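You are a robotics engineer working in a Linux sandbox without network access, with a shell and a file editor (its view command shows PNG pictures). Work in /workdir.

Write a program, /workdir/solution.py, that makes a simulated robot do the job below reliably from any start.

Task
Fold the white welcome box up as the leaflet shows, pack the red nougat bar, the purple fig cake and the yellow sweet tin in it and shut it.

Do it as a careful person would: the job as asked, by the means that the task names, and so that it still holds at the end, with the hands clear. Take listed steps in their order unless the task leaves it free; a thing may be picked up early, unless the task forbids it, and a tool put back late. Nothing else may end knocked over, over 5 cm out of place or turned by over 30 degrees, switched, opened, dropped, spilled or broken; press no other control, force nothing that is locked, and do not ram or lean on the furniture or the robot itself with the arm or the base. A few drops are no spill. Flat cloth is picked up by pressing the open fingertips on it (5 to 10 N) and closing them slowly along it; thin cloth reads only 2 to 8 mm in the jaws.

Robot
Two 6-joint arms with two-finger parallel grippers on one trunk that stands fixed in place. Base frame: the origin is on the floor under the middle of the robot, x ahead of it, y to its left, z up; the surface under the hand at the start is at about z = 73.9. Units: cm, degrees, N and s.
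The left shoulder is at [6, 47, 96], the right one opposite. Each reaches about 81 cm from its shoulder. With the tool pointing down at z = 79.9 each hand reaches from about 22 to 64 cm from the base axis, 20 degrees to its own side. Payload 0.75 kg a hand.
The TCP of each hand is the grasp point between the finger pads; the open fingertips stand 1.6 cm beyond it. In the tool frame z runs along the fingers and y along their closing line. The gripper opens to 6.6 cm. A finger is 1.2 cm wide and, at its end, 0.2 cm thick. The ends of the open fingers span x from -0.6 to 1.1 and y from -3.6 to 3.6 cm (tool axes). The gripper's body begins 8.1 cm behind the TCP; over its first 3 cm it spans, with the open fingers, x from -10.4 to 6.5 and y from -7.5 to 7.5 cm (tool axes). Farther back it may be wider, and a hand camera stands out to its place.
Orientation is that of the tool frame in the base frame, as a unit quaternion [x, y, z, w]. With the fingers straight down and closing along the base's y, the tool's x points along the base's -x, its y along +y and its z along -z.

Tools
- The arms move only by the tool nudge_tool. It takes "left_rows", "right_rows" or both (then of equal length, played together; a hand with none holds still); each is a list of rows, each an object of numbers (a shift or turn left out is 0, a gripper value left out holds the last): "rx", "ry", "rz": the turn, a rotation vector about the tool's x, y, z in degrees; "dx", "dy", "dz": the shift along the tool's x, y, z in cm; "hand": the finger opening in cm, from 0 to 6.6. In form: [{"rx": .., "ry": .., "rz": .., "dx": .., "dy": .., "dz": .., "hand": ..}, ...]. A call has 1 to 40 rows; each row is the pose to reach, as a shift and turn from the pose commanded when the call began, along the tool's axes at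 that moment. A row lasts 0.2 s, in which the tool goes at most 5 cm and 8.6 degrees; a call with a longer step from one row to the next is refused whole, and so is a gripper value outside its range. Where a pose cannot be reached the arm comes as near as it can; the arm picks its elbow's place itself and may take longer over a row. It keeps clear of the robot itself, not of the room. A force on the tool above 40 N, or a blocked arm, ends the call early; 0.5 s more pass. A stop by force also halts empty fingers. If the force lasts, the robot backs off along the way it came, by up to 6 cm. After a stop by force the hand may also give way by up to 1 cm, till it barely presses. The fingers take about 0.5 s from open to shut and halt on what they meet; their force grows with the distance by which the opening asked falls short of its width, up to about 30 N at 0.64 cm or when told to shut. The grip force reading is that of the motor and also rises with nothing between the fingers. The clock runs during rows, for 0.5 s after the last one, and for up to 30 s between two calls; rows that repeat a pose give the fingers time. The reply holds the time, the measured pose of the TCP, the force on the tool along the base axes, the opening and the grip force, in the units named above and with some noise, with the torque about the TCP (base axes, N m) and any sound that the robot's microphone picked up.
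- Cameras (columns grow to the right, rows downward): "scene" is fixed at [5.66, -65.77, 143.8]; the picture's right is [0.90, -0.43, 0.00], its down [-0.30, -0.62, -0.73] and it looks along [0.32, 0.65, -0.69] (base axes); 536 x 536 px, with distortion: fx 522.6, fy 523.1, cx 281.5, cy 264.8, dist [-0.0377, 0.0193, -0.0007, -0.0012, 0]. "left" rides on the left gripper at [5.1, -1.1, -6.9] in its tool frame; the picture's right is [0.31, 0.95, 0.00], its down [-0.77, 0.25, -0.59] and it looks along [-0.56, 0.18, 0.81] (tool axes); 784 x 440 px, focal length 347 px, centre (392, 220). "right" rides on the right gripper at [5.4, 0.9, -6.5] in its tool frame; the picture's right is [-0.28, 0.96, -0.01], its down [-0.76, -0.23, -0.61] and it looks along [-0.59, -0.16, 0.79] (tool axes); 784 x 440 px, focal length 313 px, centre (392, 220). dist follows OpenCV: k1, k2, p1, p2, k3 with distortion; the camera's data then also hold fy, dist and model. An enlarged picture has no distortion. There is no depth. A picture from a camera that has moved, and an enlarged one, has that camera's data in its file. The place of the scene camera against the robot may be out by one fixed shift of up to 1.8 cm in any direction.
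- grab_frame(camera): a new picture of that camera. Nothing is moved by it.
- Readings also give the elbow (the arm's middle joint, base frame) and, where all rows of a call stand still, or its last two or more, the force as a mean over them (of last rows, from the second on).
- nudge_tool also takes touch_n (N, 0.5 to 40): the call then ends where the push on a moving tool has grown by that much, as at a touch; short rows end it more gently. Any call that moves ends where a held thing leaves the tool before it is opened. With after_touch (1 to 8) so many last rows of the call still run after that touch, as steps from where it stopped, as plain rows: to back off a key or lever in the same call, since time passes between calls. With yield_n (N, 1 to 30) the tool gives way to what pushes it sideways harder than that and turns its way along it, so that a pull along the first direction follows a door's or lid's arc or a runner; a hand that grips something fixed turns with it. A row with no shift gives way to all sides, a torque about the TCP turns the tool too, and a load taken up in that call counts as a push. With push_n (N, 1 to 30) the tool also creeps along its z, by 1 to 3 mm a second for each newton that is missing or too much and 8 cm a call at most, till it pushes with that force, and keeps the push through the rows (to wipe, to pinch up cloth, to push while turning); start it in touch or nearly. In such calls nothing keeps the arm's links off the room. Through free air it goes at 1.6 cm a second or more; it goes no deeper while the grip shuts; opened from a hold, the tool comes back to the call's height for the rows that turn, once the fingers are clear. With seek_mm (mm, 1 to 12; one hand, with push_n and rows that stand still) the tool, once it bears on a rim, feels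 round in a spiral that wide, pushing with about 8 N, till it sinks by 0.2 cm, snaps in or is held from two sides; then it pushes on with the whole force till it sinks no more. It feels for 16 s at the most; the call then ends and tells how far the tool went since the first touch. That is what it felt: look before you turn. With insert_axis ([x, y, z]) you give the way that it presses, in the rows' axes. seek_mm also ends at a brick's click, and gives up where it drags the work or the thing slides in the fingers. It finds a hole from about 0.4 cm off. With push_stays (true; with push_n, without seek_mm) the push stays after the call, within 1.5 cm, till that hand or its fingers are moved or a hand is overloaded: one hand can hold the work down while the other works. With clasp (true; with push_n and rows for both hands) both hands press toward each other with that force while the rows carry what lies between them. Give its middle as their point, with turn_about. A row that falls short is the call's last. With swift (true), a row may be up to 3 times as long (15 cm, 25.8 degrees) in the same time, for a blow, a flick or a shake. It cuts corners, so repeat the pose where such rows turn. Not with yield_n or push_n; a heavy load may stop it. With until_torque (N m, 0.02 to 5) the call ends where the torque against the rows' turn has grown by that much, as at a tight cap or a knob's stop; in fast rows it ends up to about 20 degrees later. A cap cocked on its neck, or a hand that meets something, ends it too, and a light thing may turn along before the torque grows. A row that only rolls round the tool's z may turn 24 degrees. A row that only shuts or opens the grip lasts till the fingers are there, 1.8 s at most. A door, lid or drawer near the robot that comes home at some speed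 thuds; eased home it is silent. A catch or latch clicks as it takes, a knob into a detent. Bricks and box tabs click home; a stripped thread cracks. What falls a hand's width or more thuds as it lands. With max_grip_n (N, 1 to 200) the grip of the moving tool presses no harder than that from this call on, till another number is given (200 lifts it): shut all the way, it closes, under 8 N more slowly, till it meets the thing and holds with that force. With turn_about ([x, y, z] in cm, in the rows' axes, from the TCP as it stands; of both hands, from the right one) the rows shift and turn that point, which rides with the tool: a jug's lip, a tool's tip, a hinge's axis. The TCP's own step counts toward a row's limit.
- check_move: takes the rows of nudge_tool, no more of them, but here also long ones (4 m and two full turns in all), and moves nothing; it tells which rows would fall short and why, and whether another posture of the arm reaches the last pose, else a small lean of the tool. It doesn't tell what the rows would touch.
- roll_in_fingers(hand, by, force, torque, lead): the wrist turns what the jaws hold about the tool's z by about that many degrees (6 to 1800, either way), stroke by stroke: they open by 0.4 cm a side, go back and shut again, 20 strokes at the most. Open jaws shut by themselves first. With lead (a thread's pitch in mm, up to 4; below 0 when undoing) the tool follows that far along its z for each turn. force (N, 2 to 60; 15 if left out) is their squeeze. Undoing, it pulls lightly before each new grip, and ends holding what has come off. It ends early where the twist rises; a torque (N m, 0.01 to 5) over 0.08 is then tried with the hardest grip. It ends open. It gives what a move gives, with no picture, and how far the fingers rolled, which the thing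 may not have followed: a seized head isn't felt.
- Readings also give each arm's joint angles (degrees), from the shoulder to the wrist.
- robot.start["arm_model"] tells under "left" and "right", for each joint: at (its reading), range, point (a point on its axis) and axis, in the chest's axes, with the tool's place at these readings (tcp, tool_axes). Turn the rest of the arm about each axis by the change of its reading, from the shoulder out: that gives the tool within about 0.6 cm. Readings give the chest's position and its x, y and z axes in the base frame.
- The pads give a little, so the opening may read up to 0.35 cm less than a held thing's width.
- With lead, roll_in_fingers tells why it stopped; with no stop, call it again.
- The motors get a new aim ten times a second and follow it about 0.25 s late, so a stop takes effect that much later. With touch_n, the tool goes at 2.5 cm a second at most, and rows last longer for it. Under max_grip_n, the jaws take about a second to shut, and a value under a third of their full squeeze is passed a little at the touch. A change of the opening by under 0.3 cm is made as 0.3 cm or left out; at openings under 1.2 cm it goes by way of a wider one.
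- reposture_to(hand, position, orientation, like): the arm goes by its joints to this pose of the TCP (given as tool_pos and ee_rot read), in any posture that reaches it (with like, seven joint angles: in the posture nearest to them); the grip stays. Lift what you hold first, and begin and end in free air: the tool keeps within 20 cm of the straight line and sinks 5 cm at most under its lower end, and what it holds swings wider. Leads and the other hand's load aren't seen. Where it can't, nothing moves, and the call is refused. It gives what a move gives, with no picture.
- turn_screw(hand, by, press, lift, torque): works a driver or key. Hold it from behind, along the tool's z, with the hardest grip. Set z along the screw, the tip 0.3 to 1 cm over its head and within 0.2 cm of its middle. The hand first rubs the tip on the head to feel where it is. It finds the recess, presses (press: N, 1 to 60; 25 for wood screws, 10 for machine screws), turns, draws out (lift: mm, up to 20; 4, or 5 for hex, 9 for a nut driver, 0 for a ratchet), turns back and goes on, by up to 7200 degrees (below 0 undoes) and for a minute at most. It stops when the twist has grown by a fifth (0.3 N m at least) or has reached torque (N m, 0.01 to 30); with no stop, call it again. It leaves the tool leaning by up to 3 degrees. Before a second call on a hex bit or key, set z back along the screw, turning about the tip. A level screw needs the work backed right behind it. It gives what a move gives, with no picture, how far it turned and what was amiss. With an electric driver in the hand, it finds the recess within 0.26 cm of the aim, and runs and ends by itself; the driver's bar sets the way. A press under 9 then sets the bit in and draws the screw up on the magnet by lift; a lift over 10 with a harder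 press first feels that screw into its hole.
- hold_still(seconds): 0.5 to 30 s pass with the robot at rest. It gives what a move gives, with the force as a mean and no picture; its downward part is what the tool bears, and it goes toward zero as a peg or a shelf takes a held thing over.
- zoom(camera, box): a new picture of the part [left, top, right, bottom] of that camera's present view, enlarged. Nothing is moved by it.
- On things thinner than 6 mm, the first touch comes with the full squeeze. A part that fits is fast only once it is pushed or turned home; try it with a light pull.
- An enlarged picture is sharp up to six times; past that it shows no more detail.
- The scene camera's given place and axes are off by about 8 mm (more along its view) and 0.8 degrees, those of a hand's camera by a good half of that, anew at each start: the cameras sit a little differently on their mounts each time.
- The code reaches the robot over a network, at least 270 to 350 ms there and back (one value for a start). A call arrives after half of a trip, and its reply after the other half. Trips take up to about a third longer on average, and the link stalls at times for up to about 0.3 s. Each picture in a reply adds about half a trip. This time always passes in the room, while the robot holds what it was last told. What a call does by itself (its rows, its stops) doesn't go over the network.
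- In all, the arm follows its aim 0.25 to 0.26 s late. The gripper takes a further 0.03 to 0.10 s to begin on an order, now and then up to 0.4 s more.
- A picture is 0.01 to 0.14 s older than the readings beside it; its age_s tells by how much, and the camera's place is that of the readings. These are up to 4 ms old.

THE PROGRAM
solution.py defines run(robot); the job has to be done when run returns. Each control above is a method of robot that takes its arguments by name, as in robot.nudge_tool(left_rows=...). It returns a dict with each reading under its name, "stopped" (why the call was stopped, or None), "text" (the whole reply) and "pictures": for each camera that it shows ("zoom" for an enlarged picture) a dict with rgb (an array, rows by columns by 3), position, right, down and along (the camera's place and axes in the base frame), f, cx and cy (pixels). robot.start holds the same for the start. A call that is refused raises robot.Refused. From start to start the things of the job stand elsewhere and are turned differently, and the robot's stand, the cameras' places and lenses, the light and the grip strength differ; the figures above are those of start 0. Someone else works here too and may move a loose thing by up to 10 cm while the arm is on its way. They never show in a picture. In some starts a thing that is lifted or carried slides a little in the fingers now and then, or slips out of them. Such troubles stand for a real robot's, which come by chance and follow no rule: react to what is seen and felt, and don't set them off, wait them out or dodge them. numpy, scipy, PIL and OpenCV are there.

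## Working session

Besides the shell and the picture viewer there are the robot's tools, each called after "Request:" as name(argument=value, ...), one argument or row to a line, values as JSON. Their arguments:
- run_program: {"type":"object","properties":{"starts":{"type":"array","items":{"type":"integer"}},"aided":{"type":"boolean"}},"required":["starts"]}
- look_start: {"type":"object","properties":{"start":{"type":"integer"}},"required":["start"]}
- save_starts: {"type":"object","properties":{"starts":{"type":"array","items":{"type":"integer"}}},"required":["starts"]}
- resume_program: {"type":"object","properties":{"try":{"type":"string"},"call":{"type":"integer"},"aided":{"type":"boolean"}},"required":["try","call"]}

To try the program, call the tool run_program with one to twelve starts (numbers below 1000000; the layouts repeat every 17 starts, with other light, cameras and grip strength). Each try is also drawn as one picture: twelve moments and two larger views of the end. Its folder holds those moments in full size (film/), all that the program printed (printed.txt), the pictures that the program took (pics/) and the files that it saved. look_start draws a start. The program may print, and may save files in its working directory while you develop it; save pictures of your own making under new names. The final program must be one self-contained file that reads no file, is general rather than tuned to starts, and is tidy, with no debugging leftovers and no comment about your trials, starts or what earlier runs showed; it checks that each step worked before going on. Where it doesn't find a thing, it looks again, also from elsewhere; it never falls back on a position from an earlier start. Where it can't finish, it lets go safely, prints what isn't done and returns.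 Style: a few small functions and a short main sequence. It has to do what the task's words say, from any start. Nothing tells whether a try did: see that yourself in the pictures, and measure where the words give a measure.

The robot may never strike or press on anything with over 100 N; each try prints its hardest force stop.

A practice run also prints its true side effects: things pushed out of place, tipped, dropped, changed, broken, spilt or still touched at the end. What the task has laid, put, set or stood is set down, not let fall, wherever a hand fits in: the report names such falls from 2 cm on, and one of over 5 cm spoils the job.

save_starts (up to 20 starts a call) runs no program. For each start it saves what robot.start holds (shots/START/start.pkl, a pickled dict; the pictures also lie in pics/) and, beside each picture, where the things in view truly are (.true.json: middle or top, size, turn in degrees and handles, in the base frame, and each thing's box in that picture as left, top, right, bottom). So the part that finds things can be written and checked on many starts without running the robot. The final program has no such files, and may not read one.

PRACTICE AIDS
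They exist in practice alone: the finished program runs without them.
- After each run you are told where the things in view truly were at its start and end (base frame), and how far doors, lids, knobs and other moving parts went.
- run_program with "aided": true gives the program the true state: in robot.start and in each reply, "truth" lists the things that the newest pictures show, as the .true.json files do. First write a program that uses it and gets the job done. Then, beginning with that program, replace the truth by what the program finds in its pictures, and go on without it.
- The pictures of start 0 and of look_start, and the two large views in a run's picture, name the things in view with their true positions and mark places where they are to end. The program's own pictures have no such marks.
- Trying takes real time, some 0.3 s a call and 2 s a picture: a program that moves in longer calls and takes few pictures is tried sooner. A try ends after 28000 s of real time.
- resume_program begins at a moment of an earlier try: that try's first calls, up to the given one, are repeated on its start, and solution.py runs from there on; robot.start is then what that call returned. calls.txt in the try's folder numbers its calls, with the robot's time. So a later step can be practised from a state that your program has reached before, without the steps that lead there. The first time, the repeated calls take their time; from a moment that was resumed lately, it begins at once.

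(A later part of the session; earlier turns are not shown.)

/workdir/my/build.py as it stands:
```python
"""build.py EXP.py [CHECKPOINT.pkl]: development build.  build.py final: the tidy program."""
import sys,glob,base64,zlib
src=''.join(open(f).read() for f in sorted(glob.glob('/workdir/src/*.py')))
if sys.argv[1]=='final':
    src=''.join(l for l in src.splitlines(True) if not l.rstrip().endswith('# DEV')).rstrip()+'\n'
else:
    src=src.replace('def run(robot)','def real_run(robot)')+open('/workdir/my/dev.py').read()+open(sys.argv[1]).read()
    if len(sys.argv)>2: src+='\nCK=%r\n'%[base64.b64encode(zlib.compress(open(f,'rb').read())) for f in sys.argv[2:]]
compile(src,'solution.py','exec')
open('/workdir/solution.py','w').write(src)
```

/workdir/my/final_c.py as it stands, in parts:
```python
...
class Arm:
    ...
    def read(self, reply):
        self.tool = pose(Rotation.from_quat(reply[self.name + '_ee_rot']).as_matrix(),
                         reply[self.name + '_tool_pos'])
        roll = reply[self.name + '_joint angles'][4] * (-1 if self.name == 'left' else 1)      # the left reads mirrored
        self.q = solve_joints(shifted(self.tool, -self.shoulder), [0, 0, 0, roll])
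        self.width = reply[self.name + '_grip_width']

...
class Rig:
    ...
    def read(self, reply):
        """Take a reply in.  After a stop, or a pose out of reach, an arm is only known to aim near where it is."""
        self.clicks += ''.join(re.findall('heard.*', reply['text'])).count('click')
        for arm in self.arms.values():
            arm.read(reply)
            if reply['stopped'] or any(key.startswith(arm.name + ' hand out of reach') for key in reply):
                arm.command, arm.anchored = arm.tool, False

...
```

```bash
cd /workdir && cat src/b_arm.py src/a_geom.py
```

```text
# ---------------------------------------------------------------- arms

UPPER_ARM, FOREARM, WRIST_TO_TCP = np.array([5.955, 0, 30]), 30., 19.974
LINK_TO_TOOL = np.array([[0, 0, 1.], [0, 1, 0], [-1, 0, 0]])
TIP = np.array([0.25, 0, 1.6])                  # middle of the fingertips in the tool frame
OPEN = 6.6
COMPLIANCE = np.array([1.0, 0.2, 0.22, 0.7, 1.3, 4.])       # degrees per N m, joint by joint
HAND_CORNERS = [(x, side * y, z) for x, y, z in ((-2.4, 7.5, -9), (1.4, 7.5, -9), (-2.4, 7.5, -11.3), (1.4, 7.5, -11.3),
                                                 (-11, 3.2, -11), (6.5, 2.3, -7.5), (6.5, 2.3, -11.5)) for side in (-1, 1)]


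def clears_trunk(T):
    """Whether a low hand keeps off the robot's own stand."""
    return apply(T, HAND_CORNERS)[:, 0].min() > 18.3


def chain(q):
    """Joint axes, points on them and the tool pose, all relative to the shoulder."""
    upper = rot(z=q[0]) @ rot(y=q[1])
    fore = upper @ rot(y=q[2] - 90) @ rot(x=q[3])
    hand = fore @ rot(y=q[4]) @ rot(x=q[5])
    elbow = upper @ UPPER_ARM
    wrist = elbow + FOREARM * fore[:, 0]
    axes = np.array([UP, upper[:, 1], upper[:, 1], fore[:, 0], fore[:, 1], hand[:, 0]])
    points = np.array([0 * UP, 0 * UP, elbow, wrist, wrist, wrist])
    return axes, points, pose(hand @ LINK_TO_TOOL, wrist + WRIST_TO_TCP * hand[:, 0])


def other_wrist(q):
    """The joint angles that give the same pose with the wrist bent the other way."""
    return np.r_[q[:3], wrap(q[3] + 180), -q[4], wrap(q[5] + 180)]


def solve_joints(T, near=np.zeros(6)):
    """Elbow-up joint angles for a tool pose relative to the shoulder."""
    w = T[:3, 3] - WRIST_TO_TCP * T[:3, 2]
    a, b, d = norm(UPPER_ARM), FOREARM, norm(w)
    crank = atan2(UPPER_ARM[0], UPPER_ARM[2])
    waist = atan2(w[1], w[0])
    shoulder = acos(w[2] / d) - acos((a * a + d * d - b * b) / (2 * a * d)) - crank
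    elbow = 180 - acos((a * a + b * b - d * d) / (2 * a * b)) + crank
    M = (rot(z=waist) @ rot(y=shoulder + elbow - 90)).T @ T[:3, :3] @ LINK_TO_TOOL.T
    q = np.array([waist, shoulder, elbow, atan2(M[1, 0], -M[2, 0]), acos(M[0, 0]), atan2(M[0, 1], M[0, 2])])
    return q if abs(wrap(q[3] - near[3])) <= 90 else other_wrist(q)


def servo_offsets(q, push):
    """What to add to an aim against weight and a wanted push, and the joints' dead bands."""
    axes, points, tool = chain(q)
    elbow, wrist = points[2], points[3]

    def torque(at, force, joints):
        return np.sum(np.cross(at - points, force) * axes, 1) * (np.arange(6) < joints) / 100

    weight = (torque(0.68 * elbow, -7.75 * UP, 2) + torque(0.38 * elbow + 0.62 * wrist, -7.15 * UP, 3)
              + torque(wrist + tool[:3, :3] @ [-1, 0, 8.5], -8.35 * UP, 6))
    load = torque(apply(tool, TIP), push, 6)
    sag = weight * [0, 0.139, 0.135, 0.5, 0.4, 0]
    band = np.array([0.03, 0.105 * abs(weight[1] - load[1]), 0.36, 0.15, 0.15, 0.05])
    return COMPLIANCE * load - sag, band


class Key:
    """A key frame of a hand: fingertip pose, opening, force to press with, cm per row and, if set, the joints."""

    def __init__(self, T, grip=None, push=(0, 0, 0), speed=None, q=None):
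        self.T, self.grip, self.push, self.speed, self.q = T, grip, np.asarray(push, float), speed, q


class Arm:
    """One arm: its readings, its calibration and the pose last commanded."""

    def __init__(self, name, start):
        model = start['arm_model'][name]
        self.name = name
        self.shoulder = np.round(np.add(start['chest position'], model['point'][1]), 1)
        self.limits = np.delete(model['range'], 2, 0)
        self.errors = np.zeros(15)              # joint zeros, shoulder shift, tool turn and shift
        self.tip = TIP.copy()
        self.read(start)
        self.mount = inv(self.tool) @ camera_pose(start['pictures'][name])
        self.command, self.anchored, self.direction = self.tool, False, np.zeros(6)
        self.goal, self.grip, self.push = self.q, self.width, np.zeros(3)

    def read(self, reply):
        self.tool = pose(Rotation.from_quat(reply[self.name + '_ee_rot']).as_matrix(),
                         reply[self.name + '_tool_pos'])
        roll = reply[self.name + '_joint angles'][4] * (-1 if self.name == 'left' else 1)      # the left reads mirrored
        self.q = solve_joints(shifted(self.tool, -self.shoulder), [0, 0, 0, roll])
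        self.width = reply[self.name + '_grip_width']

    def true_tool(self, q, errors=None):
        e = self.errors if errors is None else errors
        return shifted(chain(q + e[:6])[2] @ twist(e[9:]), self.shoulder + e[6:9])

    def tip_pose(self, q=None):
        return self.true_tool(self.q if q is None else q) @ pose(p=self.tip)

    def camera(self):
        return self.true_tool(self.q) @ self.mount

    @property
    def target(self):
        return self.tip_pose(self.goal)

    @property
    def lag(self):
        return (self.tip_pose() - self.target)[:3, 3]

    def joints_for(self, T, near=np.zeros(6)):
        e = self.errors
        tool = shifted(T @ pose(p=-self.tip) @ inv(twist(e[9:])), -self.shoulder - e[6:9])
        return solve_joints(tool, near) - e[:6]

    def room(self, q):
        """How far the joints are from their limits and the arm from being stretched out."""
        return min((q - self.limits[:, 0]).min(), (self.limits[:, 1] - q).min(), q[2] - 14)

    def posture_for(self, poses):
        """The joint angles at the first pose from which the arm follows the others best, and the room left."""
        def room(q):
            least = 12 if q[4] > 0 else 7        # a wrist bent downward is preferred
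            for T in poses:
                q = self.joints_for(T, q)
                least = min(least, self.room(q) + np.sign(q[4]) / 10)
            return least

        q = self.joints_for(poses[0])
        return max(((k, room(k)) for k in (q, other_wrist(q))), key=lambda option: option[1])

    def reaches(self, *poses):
        return self.posture_for(poses)[1] > 4

    def way(self, state, key, n):
        """n rows of (joints, push, opening) from such a state to a key frame."""
        (q, push, grip), start, rows = state, self.tip_pose(state[0]), []
        for t in np.arange(1, n + 1) / n:
            T = blend(start, key.T, t)
            if key.q is None:
                q = self.joints_for(T, q)
            else:
                q = self.slide_to(state[0] + t * (key.q - state[0]), T[:3, 3])
            rows.append((q, push + t * (key.push - push), grip if key.grip is None else grip + t * (key.grip - grip)))
        return rows

    def slide_to(self, q, point):
        """Bring the fingertips to a point with the wrist held stiff."""
        for _ in range(4):
            axes, points, tool = chain(q)
            J = np.radians(np.cross(axes[:3], tool[:3, 3] - points[:3])).T
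            q = q + np.r_[np.linalg.solve(J.T @ J + 1e-3 * np.eye(3), J.T @ (point - self.tip_pose(q)[:3, 3])), 0, 0, 0]
        return q

    def rows_needed(self, state, key, speed):
        probe = [state[0]] + [q for q, _, _ in self.way(state, key, 4)]
        steps = [(inv(self.tip_pose(a)) @ self.tip_pose(b), abs(b - a).max()) for a, b in zip(probe, probe[1:])]
        return int(0.99 + 4 * max(max(norm(D[:3, 3]) / speed, norm(rotvec(D)) / min(7, 2 + 3 * speed), turn / 12, 0.1)
                                  for D, turn in steps))

    def aim_at(self, q, push):
        """The pose to command so that the soft joints come to rest at q."""
        self.direction = np.clip(self.direction + (q - self.goal) / 0.1, -1, 1)
        self.goal, self.push = q, push
        offset, band = servo_offsets(q, push)
        return shifted(chain(q + offset + band * self.direction)[2], self.shoulder)


class Rig:
    """Both arms and the cameras."""

    def __init__(self, robot):
        self.robot, self.clicks, self.carrying = robot, 0, False
        self.arms = {h: Arm(h, robot.start) for h in HANDS}
        self.anchor({arm: arm.tool for arm in self.arms.values()})

    def read(self, reply):
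        """Take a reply in.  After a stop, or a pose out of reach, an arm is only known to aim near where it is."""
        self.reply = reply  # DEV
        self.clicks += ''.join(re.findall('heard.*', reply['text'])).count('click')
        for arm in self.arms.values():
            arm.read(reply)
            if reply['stopped'] or any(key.startswith(arm.name + ' hand out of reach') for key in reply):
                if not reply['stopped']: log('   !! out of reach', SPY.n, arm.name, [v for k, v in reply.items() if 'out of reach' in k])  # DEV
                arm.command, arm.anchored = arm.tool, False

    def anchor(self, aims):
        """Command poses outright where needed, so that later shifts count from known ones."""
        for arm, T in 3 * list(aims.items()):
            if not arm.anchored:
                with suppress(self.robot.Refused):
                    reply = self.robot.reposture_to(hand=arm.name, position=T[:3, 3].tolist(),
                                                    orientation=Rotation.from_matrix(T[:3, :3]).as_quat().tolist())
                    arm.command, arm.anchored = T, True
                    self.read(reply)

    def view(self, hand):
        arm, picture = self.arms[hand], self.robot.grab_frame(camera=hand)['pictures'][hand]
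        arm.q = solve_joints(shifted(camera_pose(picture) @ inv(arm.mount), -arm.shoulder), arm.q)
        keep(hand, picture, arm.camera())  # DEV
        return View(picture, arm.camera())

    def move(self, speed=2., rest=1, options={}, **keys):
        """Take the fingertips through key frames in straight lines, the hands in step."""
        keys = {h: [k if isinstance(k, Key) else Key(k) for k in (ks if isinstance(ks, list) else [ks])]
                for h, ks in keys.items()}
        plan = {h: [(self.arms[h].goal, self.arms[h].push, self.arms[h].grip)] for h in keys}
        for i in range(max(map(len, keys.values()))):
            now = {h: ks[min(i, len(ks) - 1)] for h, ks in keys.items()}
            n = max(self.arms[h].rows_needed(plan[h][-1], key, key.speed or speed) for h, key in now.items())
            for h, key in now.items():
                plan[h] += self.arms[h].way(plan[h][-1], key, n)
        for h in keys:
            if min(self.arms[h].room(q) for q, _, _ in plan[h][1:]) < 1.5:
                raise Stopped(f'the {h} arm cannot reach a pose')
        self.send({h: [(self.arms[h].aim_at(q, push), grip) for q, push, grip in rows[1:] + rows[-1:] * rest]
                   for h, rows in plan.items()}, options)

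    def travel(self, hand, poses, grip, height):
        """Go up to a height, across and down to the first of some poses, in a posture that suits them all."""
        arm = self.arms[hand]
        start, end = (shifted(T, max(height - T[2, 3], 0) * UP) for T in (arm.target, poses[0]))
        q = arm.posture_for([end, blend(end, poses[0], 0.5), *poses])[0]
        self.move(**{hand: [start, Key(end, grip, speed=4, q=q), poses[0]]})
        servo(arm)  # DEV
        if norm(arm.lag) > 0.7:
            arm.anchored = False
            self.anchor({arm: arm.command for arm in self.arms.values()})

    def send(self, rows, options={}):
        """Play rows of (commanded pose, opening)."""
        hands, played, last = list(rows), [], [self.arms[h].command for h in rows]
        for row in zip(*rows.values()):
            steps = [inv(A) @ B for A, (B, _) in zip(last, row)]
            n = 1 + int(max(max(norm(D[:3, 3]) / 4.9, norm(rotvec(D)) / 7.8) for D in steps))
            played += [[(blend(A, B, (i + 1) / n), grip) for A, (B, grip) in zip(last, row)] for i in range(n)]
            last = [T for T, _ in row]
        while played:
            played = played[self.play(hands, played[:40], options):]

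    def play(self, hands, rows, options):
        """One call with as many of the rows as fit into it; returns how many of them are done."""
        arms, call = [self.arms[h] for h in hands], {h + '_rows': [] for h in hands}
        for row in rows:
            steps = [inv(arm.command) @ T for arm, (T, _) in zip(arms, row)]
            if max(norm(rotvec(D)) for D in steps) > 80:
                break
            for h, D, (_, grip) in zip(hands, steps, row):
                values = map(float, [*D[:3, 3], *rotvec(D), np.clip(grip, 0, OPEN)])
                call[h + '_rows'].append(dict(zip(('dx', 'dy', 'dz', 'rx', 'ry', 'rz', 'hand'), values)))
        reply = self.robot.nudge_tool(**call, **options)
        reason, done = reply['stopped'], len(call[hands[0] + '_rows'])
        if reason and (self.carrying or 'left the tool' not in reason):
            self.read(reply)
            self.anchor({arm: arm.aim_at(arm.q, np.zeros(3)) for arm in self.arms.values()})
            raise Stopped(reason)
        done = int((re.findall(r'row (\d+)', reason or '') + [done])[0])
        for arm, (T, grip) in zip(arms, rows[done - 1]):
            arm.command, arm.grip = T, grip
        aims = {arm: arm.command for arm in self.arms.values()}
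        self.read(reply)
        self.anchor({arm: T if reason or arm.anchored else arm.aim_at(arm.q, np.zeros(3)) for arm, T in aims.items()})
        return done


"""Fold the welcome box, pack the three sweets and shut it.  Units: cm, degrees, N."""
import re
from contextlib import suppress
from functools import partial
from itertools import product

import cv2
import numpy as np
from scipy.optimize import least_squares
from scipy.spatial.transform import Rotation

HANDS = ('left', 'right')
UP = np.array([0, 0, 1.])
inv, norm = np.linalg.inv, np.linalg.norm


class Failed(Exception):
    """A step could not be done."""


class Stopped(Failed):
    """A move was cut short."""


# ---------------------------------------------------------------- geometry

def pose(R=np.eye(3), p=(0, 0, 0)):
    T = np.eye(4)
    T[:3, :3], T[:3, 3] = R, p
    return T


def rot(x=0., y=0., z=0.):
    """Rotation matrix of a rotation vector."""
    return cv2.Rodrigues(np.radians([x, y, z]).astype(float))[0]


def rotvec(R):
    return np.degrees(Rotation.from_matrix(R[:3, :3]).as_rotvec())


def twist(x):
    """Pose of a rotation vector and a shift."""
    return pose(rot(*x[:3]), x[3:6])


def unit(v):
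    return np.asarray(v, float) / norm(v)


def sin(a):
    return np.sin(np.radians(a))


def cos(a):
    return np.cos(np.radians(a))


def atan2(y, x):
    return np.degrees(np.arctan2(y, x))


def acos(x):
    return np.degrees(np.arccos(np.clip(x, -1, 1)))


def wrap(a, period=360):
    return (a + period / 2) % period - period / 2


def apply(T, points):
    return np.asarray(points, float) @ T[:3, :3].T + T[:3, 3]


def shifted(T, by):
    return pose(T[:3, :3], T[:3, 3] + by)


def blend(A, B, t):
    turn = rotvec(A[:3, :3].T @ B[:3, :3])
    return pose(A[:3, :3] @ rot(*t * turn), A[:3, 3] + t * (B[:3, 3] - A[:3, 3]))


def aim(along, camera):
    """Tool orientation with the fingers along one direction and the camera toward another."""
    z = unit(along)
    x = unit(np.asarray(camera) - z * np.dot(camera, z))
    return np.c_[x, np.cross(z, x), z]
```

View /workdir/runs/094_start554/film.png

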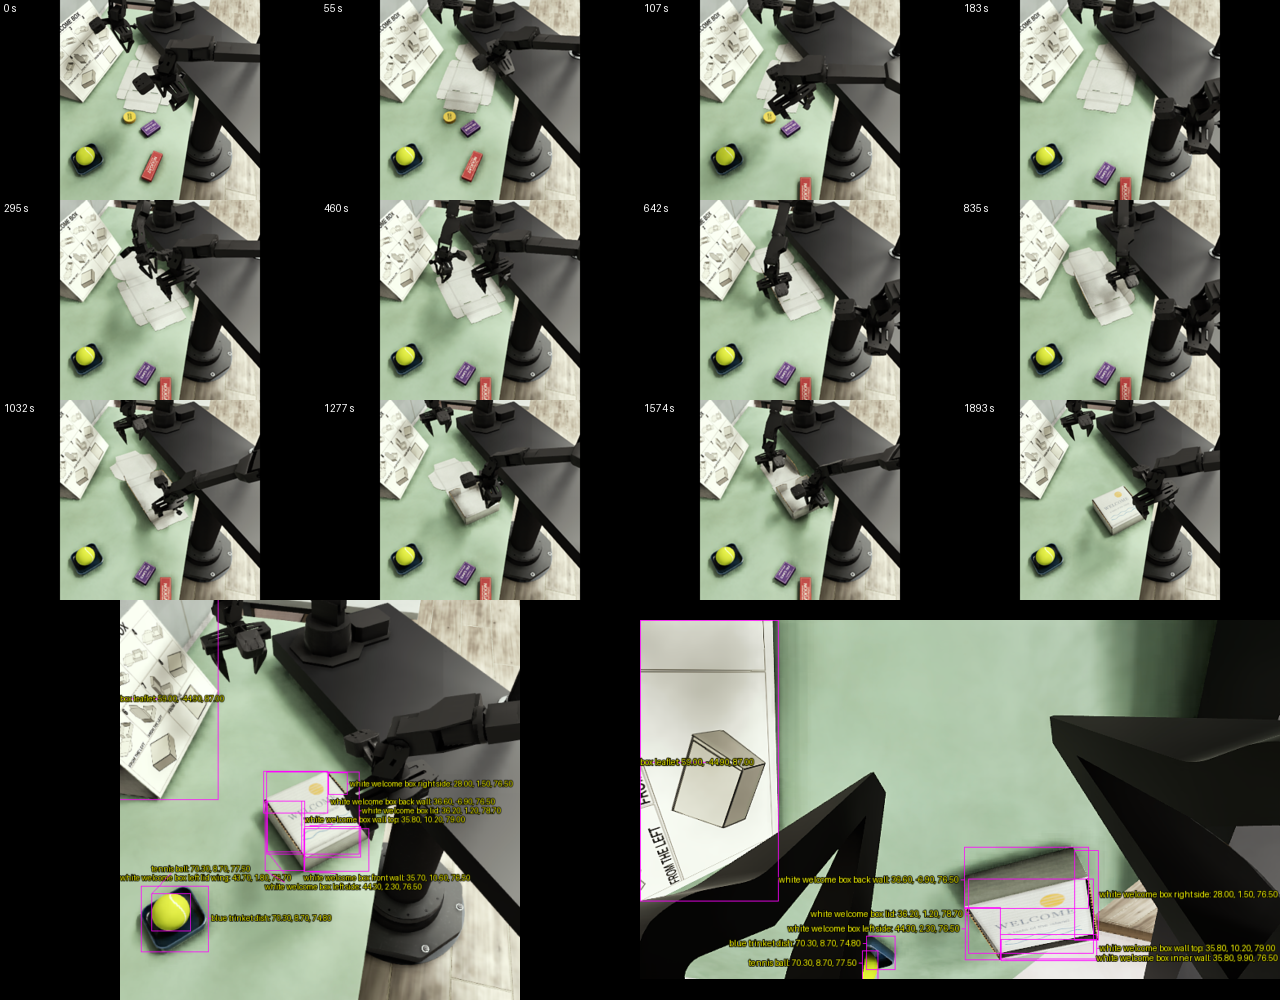

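```bash
cd /workdir && sed -n 1,260p src/f_fold.py
```

```text
# ---------------------------------------------------------------- handling the box

OWN_SIDE = {'left': 1, 'right': -1}


def stand_by(rig, hand):
    rig.travel(hand, [pose(aim(-UP, [-1, OWN_SIDE[hand], 0]), [32, 36 * OWN_SIDE[hand], 96])], OPEN, 90)


def withdraw(rig, box, hand, away=20, height=17, aside=0):
    """Take a hand up and back to where its camera overlooks the box."""
    side, (x, y) = OWN_SIDE[hand], box.T[:2, 3]
    if hand == 'right' and box.folds['front'] > 80 and box.folds['lid'] < 80:
        away += 14                              # the lid is next
    T = pose(aim(-UP, [0, side, 0]), [np.clip(x + aside, 29, 36 - 3 * side), side * max(side * y + away, 3), box.level(height)])
    rig.travel(hand, [T], OPEN, box.level(8))


def look(rig, box, hands, *loose, aside=0):
    """Bring the box up to date from the cameras of some hands, if need be from other places."""
    doubtful = []
    for place in ((20, 17, aside), (16, 25, aside), (28, 22, aside), (18, 20, aside - 5)):
        for hand in hands:
            withdraw(rig, box, hand, *place)
        if track(box, [rig.view(hand) for hand in hands], loose, doubtful):
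            return
    raise Failed('the box cannot be made out')


def let_go(rig):
    """Ease the fingers open and draw both hands back."""
    for hand, arm in rig.arms.items():
        T, arm.grip = arm.tip_pose(), arm.width
        keys = [Key(shifted(T @ pose(p=[0, 0, -back]), up * UP), min(arm.width + wider, OPEN), speed=back / 2)
                for back, up, wider in ((0.5, 0.2, 0.35), (0.9, 0.4, 0.35), (1.2, 1.2, 2), (7, 1.2, 2))]
        with suppress(Stopped):
            rig.move(options={'max_grip_n': 200}, **{hand: keys})


def repeat(rig, stroke, check, tries, what):
    """Do a stroke until the check after it passes."""
    for _ in range(tries):
        try:
            stroke()
        except Stopped:
            log('   !! STOPPED', traceback.format_exc().split('in stroke')[-1][:150], repr(sys.exc_info()[1])[:90])  # DEV
            let_go(rig)
        if check():
            return
    raise Failed(what)


def pinning(box, hand, y, lean=0., toward=0.):
    """Pose of a hand with its open fingertips on the box's middle line, leaning toward its shoulder."""
    way = unit([-toward, OWN_SIDE[hand], 0])
    return pose(aim(-UP - lean * way, way), apply(box.T, [0, y, HALF + 0.5 * lean]))


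def pin(rig, hand, T, force=14):
    """Hold the box down at a pose; returns that pose at the height where the fingertips met the card."""
    rig.travel(hand, [shifted(T, UP), T], OPEN, T[2, 3] + 9)
    for forces in ((0, 4, force), [force], [force], [force]):
        rig.move(speed=0.4, **{hand: [Key(T, push=-f * UP) for f in forces]})
        above = rig.arms[hand].lag[2]
        log('~pin', hand, force, round(above, 2), rig.reply[hand + '_contact_force'])  # DEV
        T = shifted(T, above * UP)
        if abs(above) < 0.1:
            break
    return T


def feel_card(rig, box, hand):
    """Press on the card to learn how far the fingertips truly stand out."""
    T = max((pinning(box, hand, y * OWN_SIDE[hand]) for y in (10, 5, 0, -5)), key=clears_trunk)
    rig.arms[hand].tip[2] += (pin(rig, hand, T) - T)[2, 3]
    rig.move(speed=0.5, **{hand: [T, shifted(T, UP)]})


def slide(rig, box, pins, way):
    """Drag the box under the fingertips of one hand or both through some poses."""
    force, keys = 18 - 4.5 * len(pins), {}
    for hand, T in pins.items():
        T = pin(rig, hand, T, force)
        points = [apply(B @ inv(box.T), T[:3, 3]) for B in [box.T] + way]
        keys[hand] = [Key(pose(T[:3, :3], p), push=force * (0.32 * unit(b - a) - UP))
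                      for a, b in zip(points, points[1:]) for p in (a, b)]
    rig.move(speed=1, **keys)
    arms = [rig.arms[hand] for hand in pins]
    for _ in range(2):
        if max(norm(arm.lag[:2]) for arm in arms) > 0.6:
            log('~lag', [arm.lag for arm in arms])  # DEV
            rig.move(**{arm.name: Key(arm.target, push=arm.push - arm.lag * [2, 3, 0]) for arm in arms})
    rig.move(**{hand: [shifted(rig.arms[hand].tip_pose(), z * UP) for z in (0, 1)] for hand in pins})
    log('~drag', list(pins), way[-1][:2, 3])  # DEV
    box.T = way[-1]
    look(rig, box, list(pins))


def place(rig, box, x, y):
    """Slide the box to a place; as long as its front lies flat, a second hand also turns it square."""
    goal = pose(p=[x, y, box.level(0)])
    for slack in (1, 1, 1, 1.2, 1.4, 1.6, 2):
        off, askew = (goal - box.T)[:3, 3], norm(rotvec(box.T)) > 4 * slack and box.folds['front'] < 10
        if abs(off[0]) < slack and abs(off[1]) < 2 * slack and not askew:
            return
        helpers = [pinning(box, 'left', 16, lean, 0.4) for lean in (0.35, 0.6)]
        helpers = [T for T in helpers if askew and rig.arms['left'].reaches(T, shifted(T, 9 * UP))]
        pins = [T for T in (pinning(box, 'right', at, 0.02 * (16 + at)) for at in (-16, -12, -8, -5)) if clears_trunk(T)]
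        if helpers and pins:
            slide(rig, box, {'right': pins[0], 'left': helpers[0]},
                  [blend(box.T, shifted(goal, [0, 3, 0]), t / 4) for t in range(1, 5)] + [goal])
        else:
            slide(rig, box, {'right': pinning(box, 'right', -4)}, [shifted(box.T, off * (0.4 if askew else 1))])
    raise Failed('the box cannot be slid into place')


def take_side(rig, box, hand, along, lean, z):
    """Grip the near side from above, which also sets it upright."""
    side = OWN_SIDE[hand]
    T = box.T @ pose(aim([0, -lean * side, -1], [0, -side, 0]), [-8.15, along, z])
    rig.travel(hand, [shifted(T, -0.7 * box.T[:3, 0])], 4, box.level(9))
    rig.move(speed=0.3, rest=3, **{hand: Key(T, 0)})
    return T


def leave_side(rig, box, hand, back=6):
    eased = shifted(rig.arms[hand].tip_pose(), 0.2 * UP)
    T = shifted(eased, -0.7 * box.T[:3, 0])
    rig.move(**{hand: [eased, eased, Key(T, 4, speed=0.4), T @ pose(p=[0, 0, -back])]})


def take_front(rig, box, x, y):
    """Grip the front wall with the left hand and slide the box to a place; returns the hand's key for a tipped box."""
    grip, goal = pose(aim([0.25, 0, -1], [-1, 0, 0]), [0, -0.5, 1.9]), pose(p=[x, y, box.level(0)])

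    def held(T, tip=0):
        return Key(T @ pose(rot(x=-tip), [0, 8.8, -HALF]) @ grip, 0, -4 * UP)

    rig.travel('left', [held(box.T).T, held(goal).T, held(goal, 15).T], 4, box.level(9))
    rig.move(speed=1, left=[Key(held(box.T).T, 0)] * 5 + [held(goal)])
    box.T = shifted(goal, rig.arms['left'].lag * [1, 1, 0])
    rig.move(left=held(box.T))
    return partial(held, box.T)


def leave_front(rig):
    T = rig.arms['left'].tip_pose()
    rig.move(left=[Key(T, 3)] * 3 + [shifted(T, 6 * UP)])


# ---------------------------------------------------------------- folding

def pinch(C, R, tilt, back, width, grip, force, z=HALF, pull=0.):
    """Key frame of a hand with one fingertip behind a crease and the other toward the panel's edge."""
    turned = rot(y=-tilt) @ R
    finger = [-back, 0, z + 0.5 * abs(R[2, 0]) + 0.15 * sin(tilt)]
    return Key(C @ pose(turned, finger + np.sign(turned[0, 1]) * turned[:, 1] * width / 2), grip, -force * (UP + pull * C[:3, 0]))


def prise(rig, box, name, along, length, facing, press=16, lean=0., pull=0., held=None):
    """Bend a low panel up: one finger presses behind the crease, the other takes the edge, and the hand rolls.

    If the left hand holds the box, it first tips it, so that the edge comes to lie well up the finger."""
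    arm, C, R = rig.arms['right'], box.crease(name, along), aim([0, lean, -1], [0, facing, 0])
    reach, top = length * cos(22 if held else box.folds[name]), 52
    back = min(OPEN - reach - 0.5, 0.9)
    least = (reach - 0.15) * (box.folds[name] > 11)     # keeps the fingertip out of the crease

    def key(tilt, grip, force, z=HALF):
        return pinch(C, R, tilt, back + 0.8 * bool(held), grip or back + reach - 0.3 * (tilt / 50) ** 2, grip or least, force, z, pull)

    if held:
        ready = pinch(C, R, -20, 5.7 - length, OPEN, OPEN, 0, 2.6)
        rig.travel('right', [ready.T] + [key(tilt, 0, 0).T for tilt in (0, top / 2, top)], OPEN, box.level(8))
        rig.move(speed=1, left=held(11))
        rig.move(speed=0.4, rest=2, right=key(-20, length + 0.8, 0, 2.1))
        rig.move(speed=0.3, right=[key(-1.5, back + reach, force) for force in (2, 5, press)],
                 left=[held(tip) for tip in (7, 3, 0)])
    else:
        wide = min(back + reach + 0.7, OPEN)
        rig.travel('right', [key(tilt, wide, 0, 1).T for tilt in (0, top / 2, top)], wide, box.level(8))
        rig.move(speed=0.3, right=[key(-1.5, wide, force) for force in (0, 5, press)])
    miss = (inv(C) @ (arm.tip_pose() - arm.target))[:3, 3]; peek(rig, 'right')  # DEV
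    with suppress(Stopped):                     # the end of the roll is as hard as the arm allows
        rig.move(rest=0, options={'max_grip_n': press / 2},
                 right=[key(tilt, 0, press) for tilt in [-1.5] * 7 + [*np.linspace(0, top, 9)[1:]]])
    log('prise', name, miss, 'w', arm.width, rig.reply['right_grip_force'], peek(rig, 'right', name))  # DEV
    arm.grip = arm.width + 0.35
    eased = [shifted(key(top, 0, 0).T @ pose(p=[0, 0, -out]), 0.4 * out * UP) for out in (0, 0.5, 0.9)]
    for _ in range(3):                          # the card clings to the fingertip until the hand has rolled back
        with suppress(Stopped):
            return rig.move(speed=1, rest=10, options={'max_grip_n': 200},
                            right=eased + [key(top - 15, OPEN, 0, 1.3), key(0, OPEN, 0, 1.6)])
    raise Stopped('the hand cannot roll back')


def lift_off(rig, box):
    """Lift the right hand while the left pins the blank, an edge of which may be wedged on a finger."""
    low = rig.arms['right'].target
    T = pin(rig, 'left', pinning(box, 'left', (inv(box.T) @ low)[1, 3] + 15.5, 0.6), 16)
    rig.move(speed=1, right=shifted(low, 8 * UP))
    log('~lift off', rig.arms['right'].lag, rig.arms['left'].lag)  # DEV
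    rig.move(speed=0.5, left=[T, shifted(T, UP)])
    stand_by(rig, 'left')


def overfold(rig, box, name, along, length, facing, top, roll=45):
    """Fold a raised panel far past upright: one fingertip holds the card down behind it while the hand rolls and shuts."""
    C, R, low = box.crease(name, along), aim(-UP, [0, facing, 0]), box.folds[name]
    back = min(OPEN - length * cos(low) - 0.6, 4.1 if roll > 40 else 5.7)

    def key(a, force, z=HALF):
        if a < 90 + roll:
            tilt = np.interp(a, [low, max(low + 15, 85), 90 + roll], [0, min(7 * back, 0.7 * roll), roll])
            width = length * sin(90 + tilt - a) + back * cos(tilt)
        else:
            x, y = back + back * sin(roll) * cos(a), back * sin(roll) * sin(a)
            tilt, width = atan2(y, x), np.hypot(x, y)
        return pinch(C, R, tilt, back, min(width, OPEN), min(width, OPEN) - sin(a) * force / 100, force, z)

    rig.travel('right', [key(a, 0, 1).T for a in (0, 100, 135)], OPEN, box.level(8))
    rig.move(speed=0.3, right=[key(0, force) for force in (0, 5, 15)])
    rig.move(speed=0.5, rest=3, right=[key(a, 10 + a / 15) for a in np.linspace(low, top, 12)])
    log('over', name, top, peek(rig, 'right', name), rig.arms['right'].width, rig.reply['right_contact_force'])  # DEV
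    rig.move(speed=0.5, right=[key(a, a / 15) for a in np.linspace(top, top / 2, 9)] + [key(0, 0, 1)])


def fold_side(rig, box, sign):
    """Prise a side up, first by its back ear, and overfold it until it stands."""
    side, ear = (name + ('+' if sign > 0 else '-') for name in ('side', 'back ear'))

    def stroke():
        if box.folds[side] > 30:
            place(rig, box, 35.6 - 1.4 * sign, -15.5)
            overfold(rig, box, side, 4.5, 5.15, -sign, 135 if box.folds[side] < 55 else 150)
            return
        place(rig, box, 35.5 - 2 * sign, -14)
        if box.folds[side] > 11:
            prise(rig, box, side, -6, 5.15, -sign)
        elif box.folds[ear] > 14:
            prise(rig, box, side, -10.6, 5, -sign, pull=0.1 + 0.1 * sign)
        else:
            prise(rig, box, ear, sign * 10.9, 5.66, sign, 14, 0.25 * sign)
        lift_off(rig, box)

    def stands():
        look(rig, box, ['right'], angles(side, 0, min(box.folds[side] + 48, 95)), angles(ear, -3, 48), aside=6 * sign - 1)
        return box.folds[side] > 73

    repeat(rig, stroke, stands, 14, 'a side does not stand up')


def fold_sides(rig, box):
    for sign in (1, -1):
        fold_side(rig, box, sign)


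def tuck_ear(rig, box, hand, name):
    """Take an ear round its crease with one finger, the other behind the side, and nip the two together."""
    side = PANELS[name][0]
```

```bash
cd /workdir && for d in runs/094_start*; do echo == $d; grep -n -B1 'limit at 40\|STOPPED' $d/log.txt | cut -c1-150; done
```

```text
== runs/094_start401
== runs/094_start409
122-  see #242 0.96 [ 37.32 -13.82] 0.4 err [0.3 0.2] 
123:   !! 246 stopped in row 16 (right hand): the force on the tool passed its limit at 40 N (the readings are from after the stop); the commanded pos
== runs/094_start411
147-  see #258 0.94 [ 37.27 -13.81] 0.7 err [ 0.7 -0.3] 
148:   !! 262 stopped in row 16 (right hand): the force on the tool passed its limit at 40 N (the readings are from after the stop); the commanded pos
== runs/094_start500
== runs/094_start520
== runs/094_start554
159-prise side- [-0.04  0.07  0.02] w 4.32 0.0 
160:   !! 322 stopped in row 2 (right hand): the force on the tool passed its limit at 40 N (the readings are from after the stop); the commanded pose
```

```bash
cd /workdir && cat src/g_sweets.py
```

```text
# ---------------------------------------------------------------- the sweets

class Sweet:
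    """A thing to pack: its size, the bounds of its warmth and greenness, its place in the box and where it was seen."""

    def __init__(self, name, length, width, colour, berth):
        self.name, self.length, self.width, self.colour = name, length, width, colour
        self.berth, self.at = pose(rot(z=berth[2]), [*berth[:2], HALF]), None
        self.turns = range(0, 360, 15 if length == width else 180)
        ring = [(cos(a), sin(a)) for a in self.turns] if length == width else list(product((-1, 1), (-1, 1)))
        self.corners = np.array([(x * length / 2, y * width / 2, z) for x, y in ring for z in (0, 1.95)])

    @property
    def outline(self):
        return np.float32(apply(self.at, self.corners)[:, :2])

    def distance(self, T):
        """How far the sweet's outline is from that at another pose."""
        return norm(self.outline[:, None] - apply(T, self.corners)[:, :2], axis=2).min(1).max()

    def gap(self, T, opening):
        """How far the fingertips of a hand at some pose are from the sweet."""
        tips = apply(T, list(product((-0.6, 0.6), (-opening / 2, opening / 2), [0])))[:, :2]
        return -max(cv2.pointPolygonTest(cv2.convexHull(self.outline), tip.tolist(), True) for tip in tips)


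SWEETS = [Sweet('red nougat bar', 11, 3.8, ((0.5, -3), (3, -0.1)), (0, -3.6, 0)),
          Sweet('purple fig cake', 7, 4.8, ((-3, -3), (0.45, -0.2)), (-2.9, 2.6, 90)),
          Sweet('yellow sweet tin', 5.4, 5.4, ((0.6, 0.15), (3, 3)), (3.3, 2.3, 0))]
LOOKOUTS = [((30, 38, 36), (37, 38)), ((30, 15, 36), (35, 12)), ((41, 21, 34), (55, 16)), ((42, 38, 36), (50, 38)),
            ((28, 26, 36), (30, 26)), ((26, 8, 28), (30, -2)), ((38, 14, 28), (50, 0))]


def view_from(rig, hand, eye, target, z):
    """A picture taken from a point above the table toward one on it."""
    arm = rig.arms[hand]
    camera = pose(aim(np.subtract([*target, 0], eye), [-1, 0, 0]) @ rot(z=90), eye + z * UP)
    rig.travel(hand, [camera @ inv(arm.mount) @ pose(p=arm.tip)], OPEN, z + 11)
    return rig.view(hand)


def look_for(rig, sweets, z, lookouts, at_least=1):
    """Look from one place after another until some sweets are found; returns the views."""
    missing, views = set(sweets), []
    for eye, target in lookouts:
        views.append(view_from(rig, 'left', eye, target, z))
        for sweet in SWEETS:
            T = find_sweet(views[-1], sweet, z)
            if T is not None:
                sweet.at = shifted(T, (z - T[2, 3]) * UP)
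                missing.discard(sweet)
        if not missing and len(views) >= at_least:
            return views
    raise Failed('the ' + ' and the '.join(sweet.name for sweet in missing) + ' cannot be found')


def plan_grip(arm, sweet, goals):
    """The plainest opening and poses in which to take a sweet clear of the others and to set it down at one of some goals."""
    def workable(poses):
        return [(T, q) for T in filter(clears_trunk, poses) for q, room in [arm.posture_for([shifted(T, 8 * UP), T])] if room > 8]

    off_middle = (0, 0.9, -0.9, 1.8, -1.8) if sweet.length > sweet.width else [0]     # farther out it swings in the grip
    skews = [a for a in (0, 12, -12, 24, -24, 36, -36) if sweet.width / cos(a) < 5.6]
    ways = product((0, 12, -12, 24, -24, 35, -35), (0, 10, -10), skews, off_middle, (0, 0.3, 0.6, 9))
    for lean, tilt, skew, along, crowding in sorted(ways, key=lambda way: np.abs(way) @ [1, 3, 1.5, 25, 100]):
        R, opening = aim(-UP, [1, 0, 0]) @ rot(y=lean) @ rot(x=tilt), min(sweet.width / cos(skew) + 1.8, OPEN)
        grip = pose(R, UP + R[:, 2] / R[2, 2] * (0.55 * abs(sin(lean)) + 2.8 * abs(sin(tilt)) - 0.55))
        takes = [sweet.at @ pose(rot(z=turn)) @ pose(rot(z=skew), [along, 0, 0]) @ grip for turn in sweet.turns]
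        takes = workable(T for T in takes if all(other.gap(T, opening) > 1.1 - crowding for other in SWEETS if other is not sweet))
        puts = takes and workable(goal @ pose(rot(z=turn)) @ pose(p=[along, 0, 0]) @ grip for goal in goals for turn in (0, 180))
        if puts:
            log('~grip', sweet.name, lean, tilt, skew, along, crowding)  # DEV
            take, put = min(product(takes, puts), key=lambda pair: norm(pair[0][1] - pair[1][1]))
            return opening, take[0], put[0]
    raise Failed(f'the {sweet.name} is out of reach')


def approach(rig, sweet, goals):
    """Bring the left hand over a sweet, following it if it has moved; returns the grip, or None if it does not show."""
    z = sweet.at[2, 3]
    for above in (5.5, 5.5, 9, 14):
        opening, take, put = plan_grip(rig.arms['left'], sweet, goals)
        rig.travel('left', [shifted(take, above * UP), take], OPEN, z + 11)
        now = find_sweet(rig.view('left'), sweet, z)
        log('take', sweet.name, sweet.at[:2, 3], now is not None and (now - sweet.at)[:3, 3], '->', put[:2, 3])  # DEV
        if now is not None:
            if sweet.distance(now) < 2.2:
                return opening, shifted(take, np.clip((now - sweet.at)[:3, 3], [-3, -3, -0.25], [3, 3, 0.4])), put
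            sweet.at = shifted(now, (z - now[2, 3]) * UP)
    return None


def move_sweet(rig, sweet, goals):
    """Take a sweet gently to one of some poses, unless it is missed or slips out."""
    arm, grip = rig.arms['left'], approach(rig, sweet, goals)
    if grip is None:
        return
    opening, take, put = grip
    rig.move(speed=1, left=[Key(shifted(take, 2.5 * UP), opening), take])
    rig.move(rest=8, options={'max_grip_n': 4.5}, left=Key(take, 0))
    log('gripped', arm.width, rig.reply['left_grip_force'], (arm.tip_pose() - take)[:3, 3])  # DEV
    rig.carrying = True
    goal = min(goals, key=lambda goal: abs(goal[:3, 0] @ put[:3, 1]))
    for T, end in ((shifted(put, 0.1 * UP), goal), (take, sweet.at)):     # if the way is barred, it goes back to where it was
        with suppress(Stopped):
            if abs(arm.width - sweet.width) < 0.7:
                rig.travel('left', [shifted(T, 2 * UP), T], 0, sweet.at[2, 3] + 13)
                rig.move(speed=0.6, left=T)
                sweet.at = end
            break
    rig.carrying, arm.grip, T = False, arm.width, arm.tip_pose()
    rig.move(options={'max_grip_n': 200}, left=[Key(T, arm.width + 0.9)] * 3 + [shifted(T, 6 * UP)])


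def out_of_the_way(points):
    """How far points lie outside the part of the table that the folding needs."""
    x, y = points[..., 0], points[..., 1]
    return np.maximum(y - 25, np.minimum(x - 48, y - 14))


def clear_table(rig, z):
    """Set those sweets aside that lie where the box is to be folded."""
    for _ in range(10):
        views = look_for(rig, SWEETS, z, LOOKOUTS, 3)
        in_the_way = [sweet for sweet in SWEETS if out_of_the_way(sweet.outline).min() < -1 or sweet.at[0, 3] < 26]
        if not in_the_way:
            return
        sweet, (grid, room) = in_the_way[0], bare_table(views, z)
        room = np.minimum(np.minimum(room, out_of_the_way(grid)), sweet.length / 3 + 3.3)
        handy = (grid[..., 0] > 28) & (norm(grid - rig.arms['left'].shoulder, axis=2) < 62)
        merit = (room - 0.02 * norm(grid[..., :2] - [33, 30], axis=2)) * handy
        spot = grid[np.unravel_index(merit.argmax(), merit.shape)]
        try:
            move_sweet(rig, sweet, [pose(rot(z=turn), spot) for turn in range(0, 180, 30)])
        except Stopped:
            let_go(rig)
    raise Failed('the sweets cannot be set aside')


def pack_sweet(rig, box, sweet):
    def stroke():
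        move_sweet(rig, sweet, [box.T @ sweet.berth])

    def packed():
        look(rig, box, ['left'])
        x, y = box.T[:2, 3]
        look_for(rig, [sweet], box.level(-HALF), [((x - 4, y + 7, 24), (x + 4, y))] + LOOKOUTS)
        log('packed', sweet.name, round(sweet.distance(box.T @ sweet.berth), 2))  # DEV
        return sweet.distance(box.T @ sweet.berth) < 1.3

    if not packed():
        repeat(rig, stroke, packed, 8, f'the {sweet.name} is not in its place in the box')


def pack(rig, box):
    for sweet in SWEETS:
        pack_sweet(rig, box, sweet)
```

```bash
cd /workdir && python3 my/build.py final && grep -n 'DEV\|[^.]log(\|peek\|seen(\| st(' solution.py; python3 -m pyflakes solution.py 2>/dev/null; python3 -c "import ast;ast.parse(open('solution.py').read())"; cp solution.py my/final_d.py; rm -rf my/src_d; cp -r src my/src_d; wc solution.py; diff my/final_c.py my/final_d.py | wc -l
```

```text
 1583 10343 77410 solution.py
121
```

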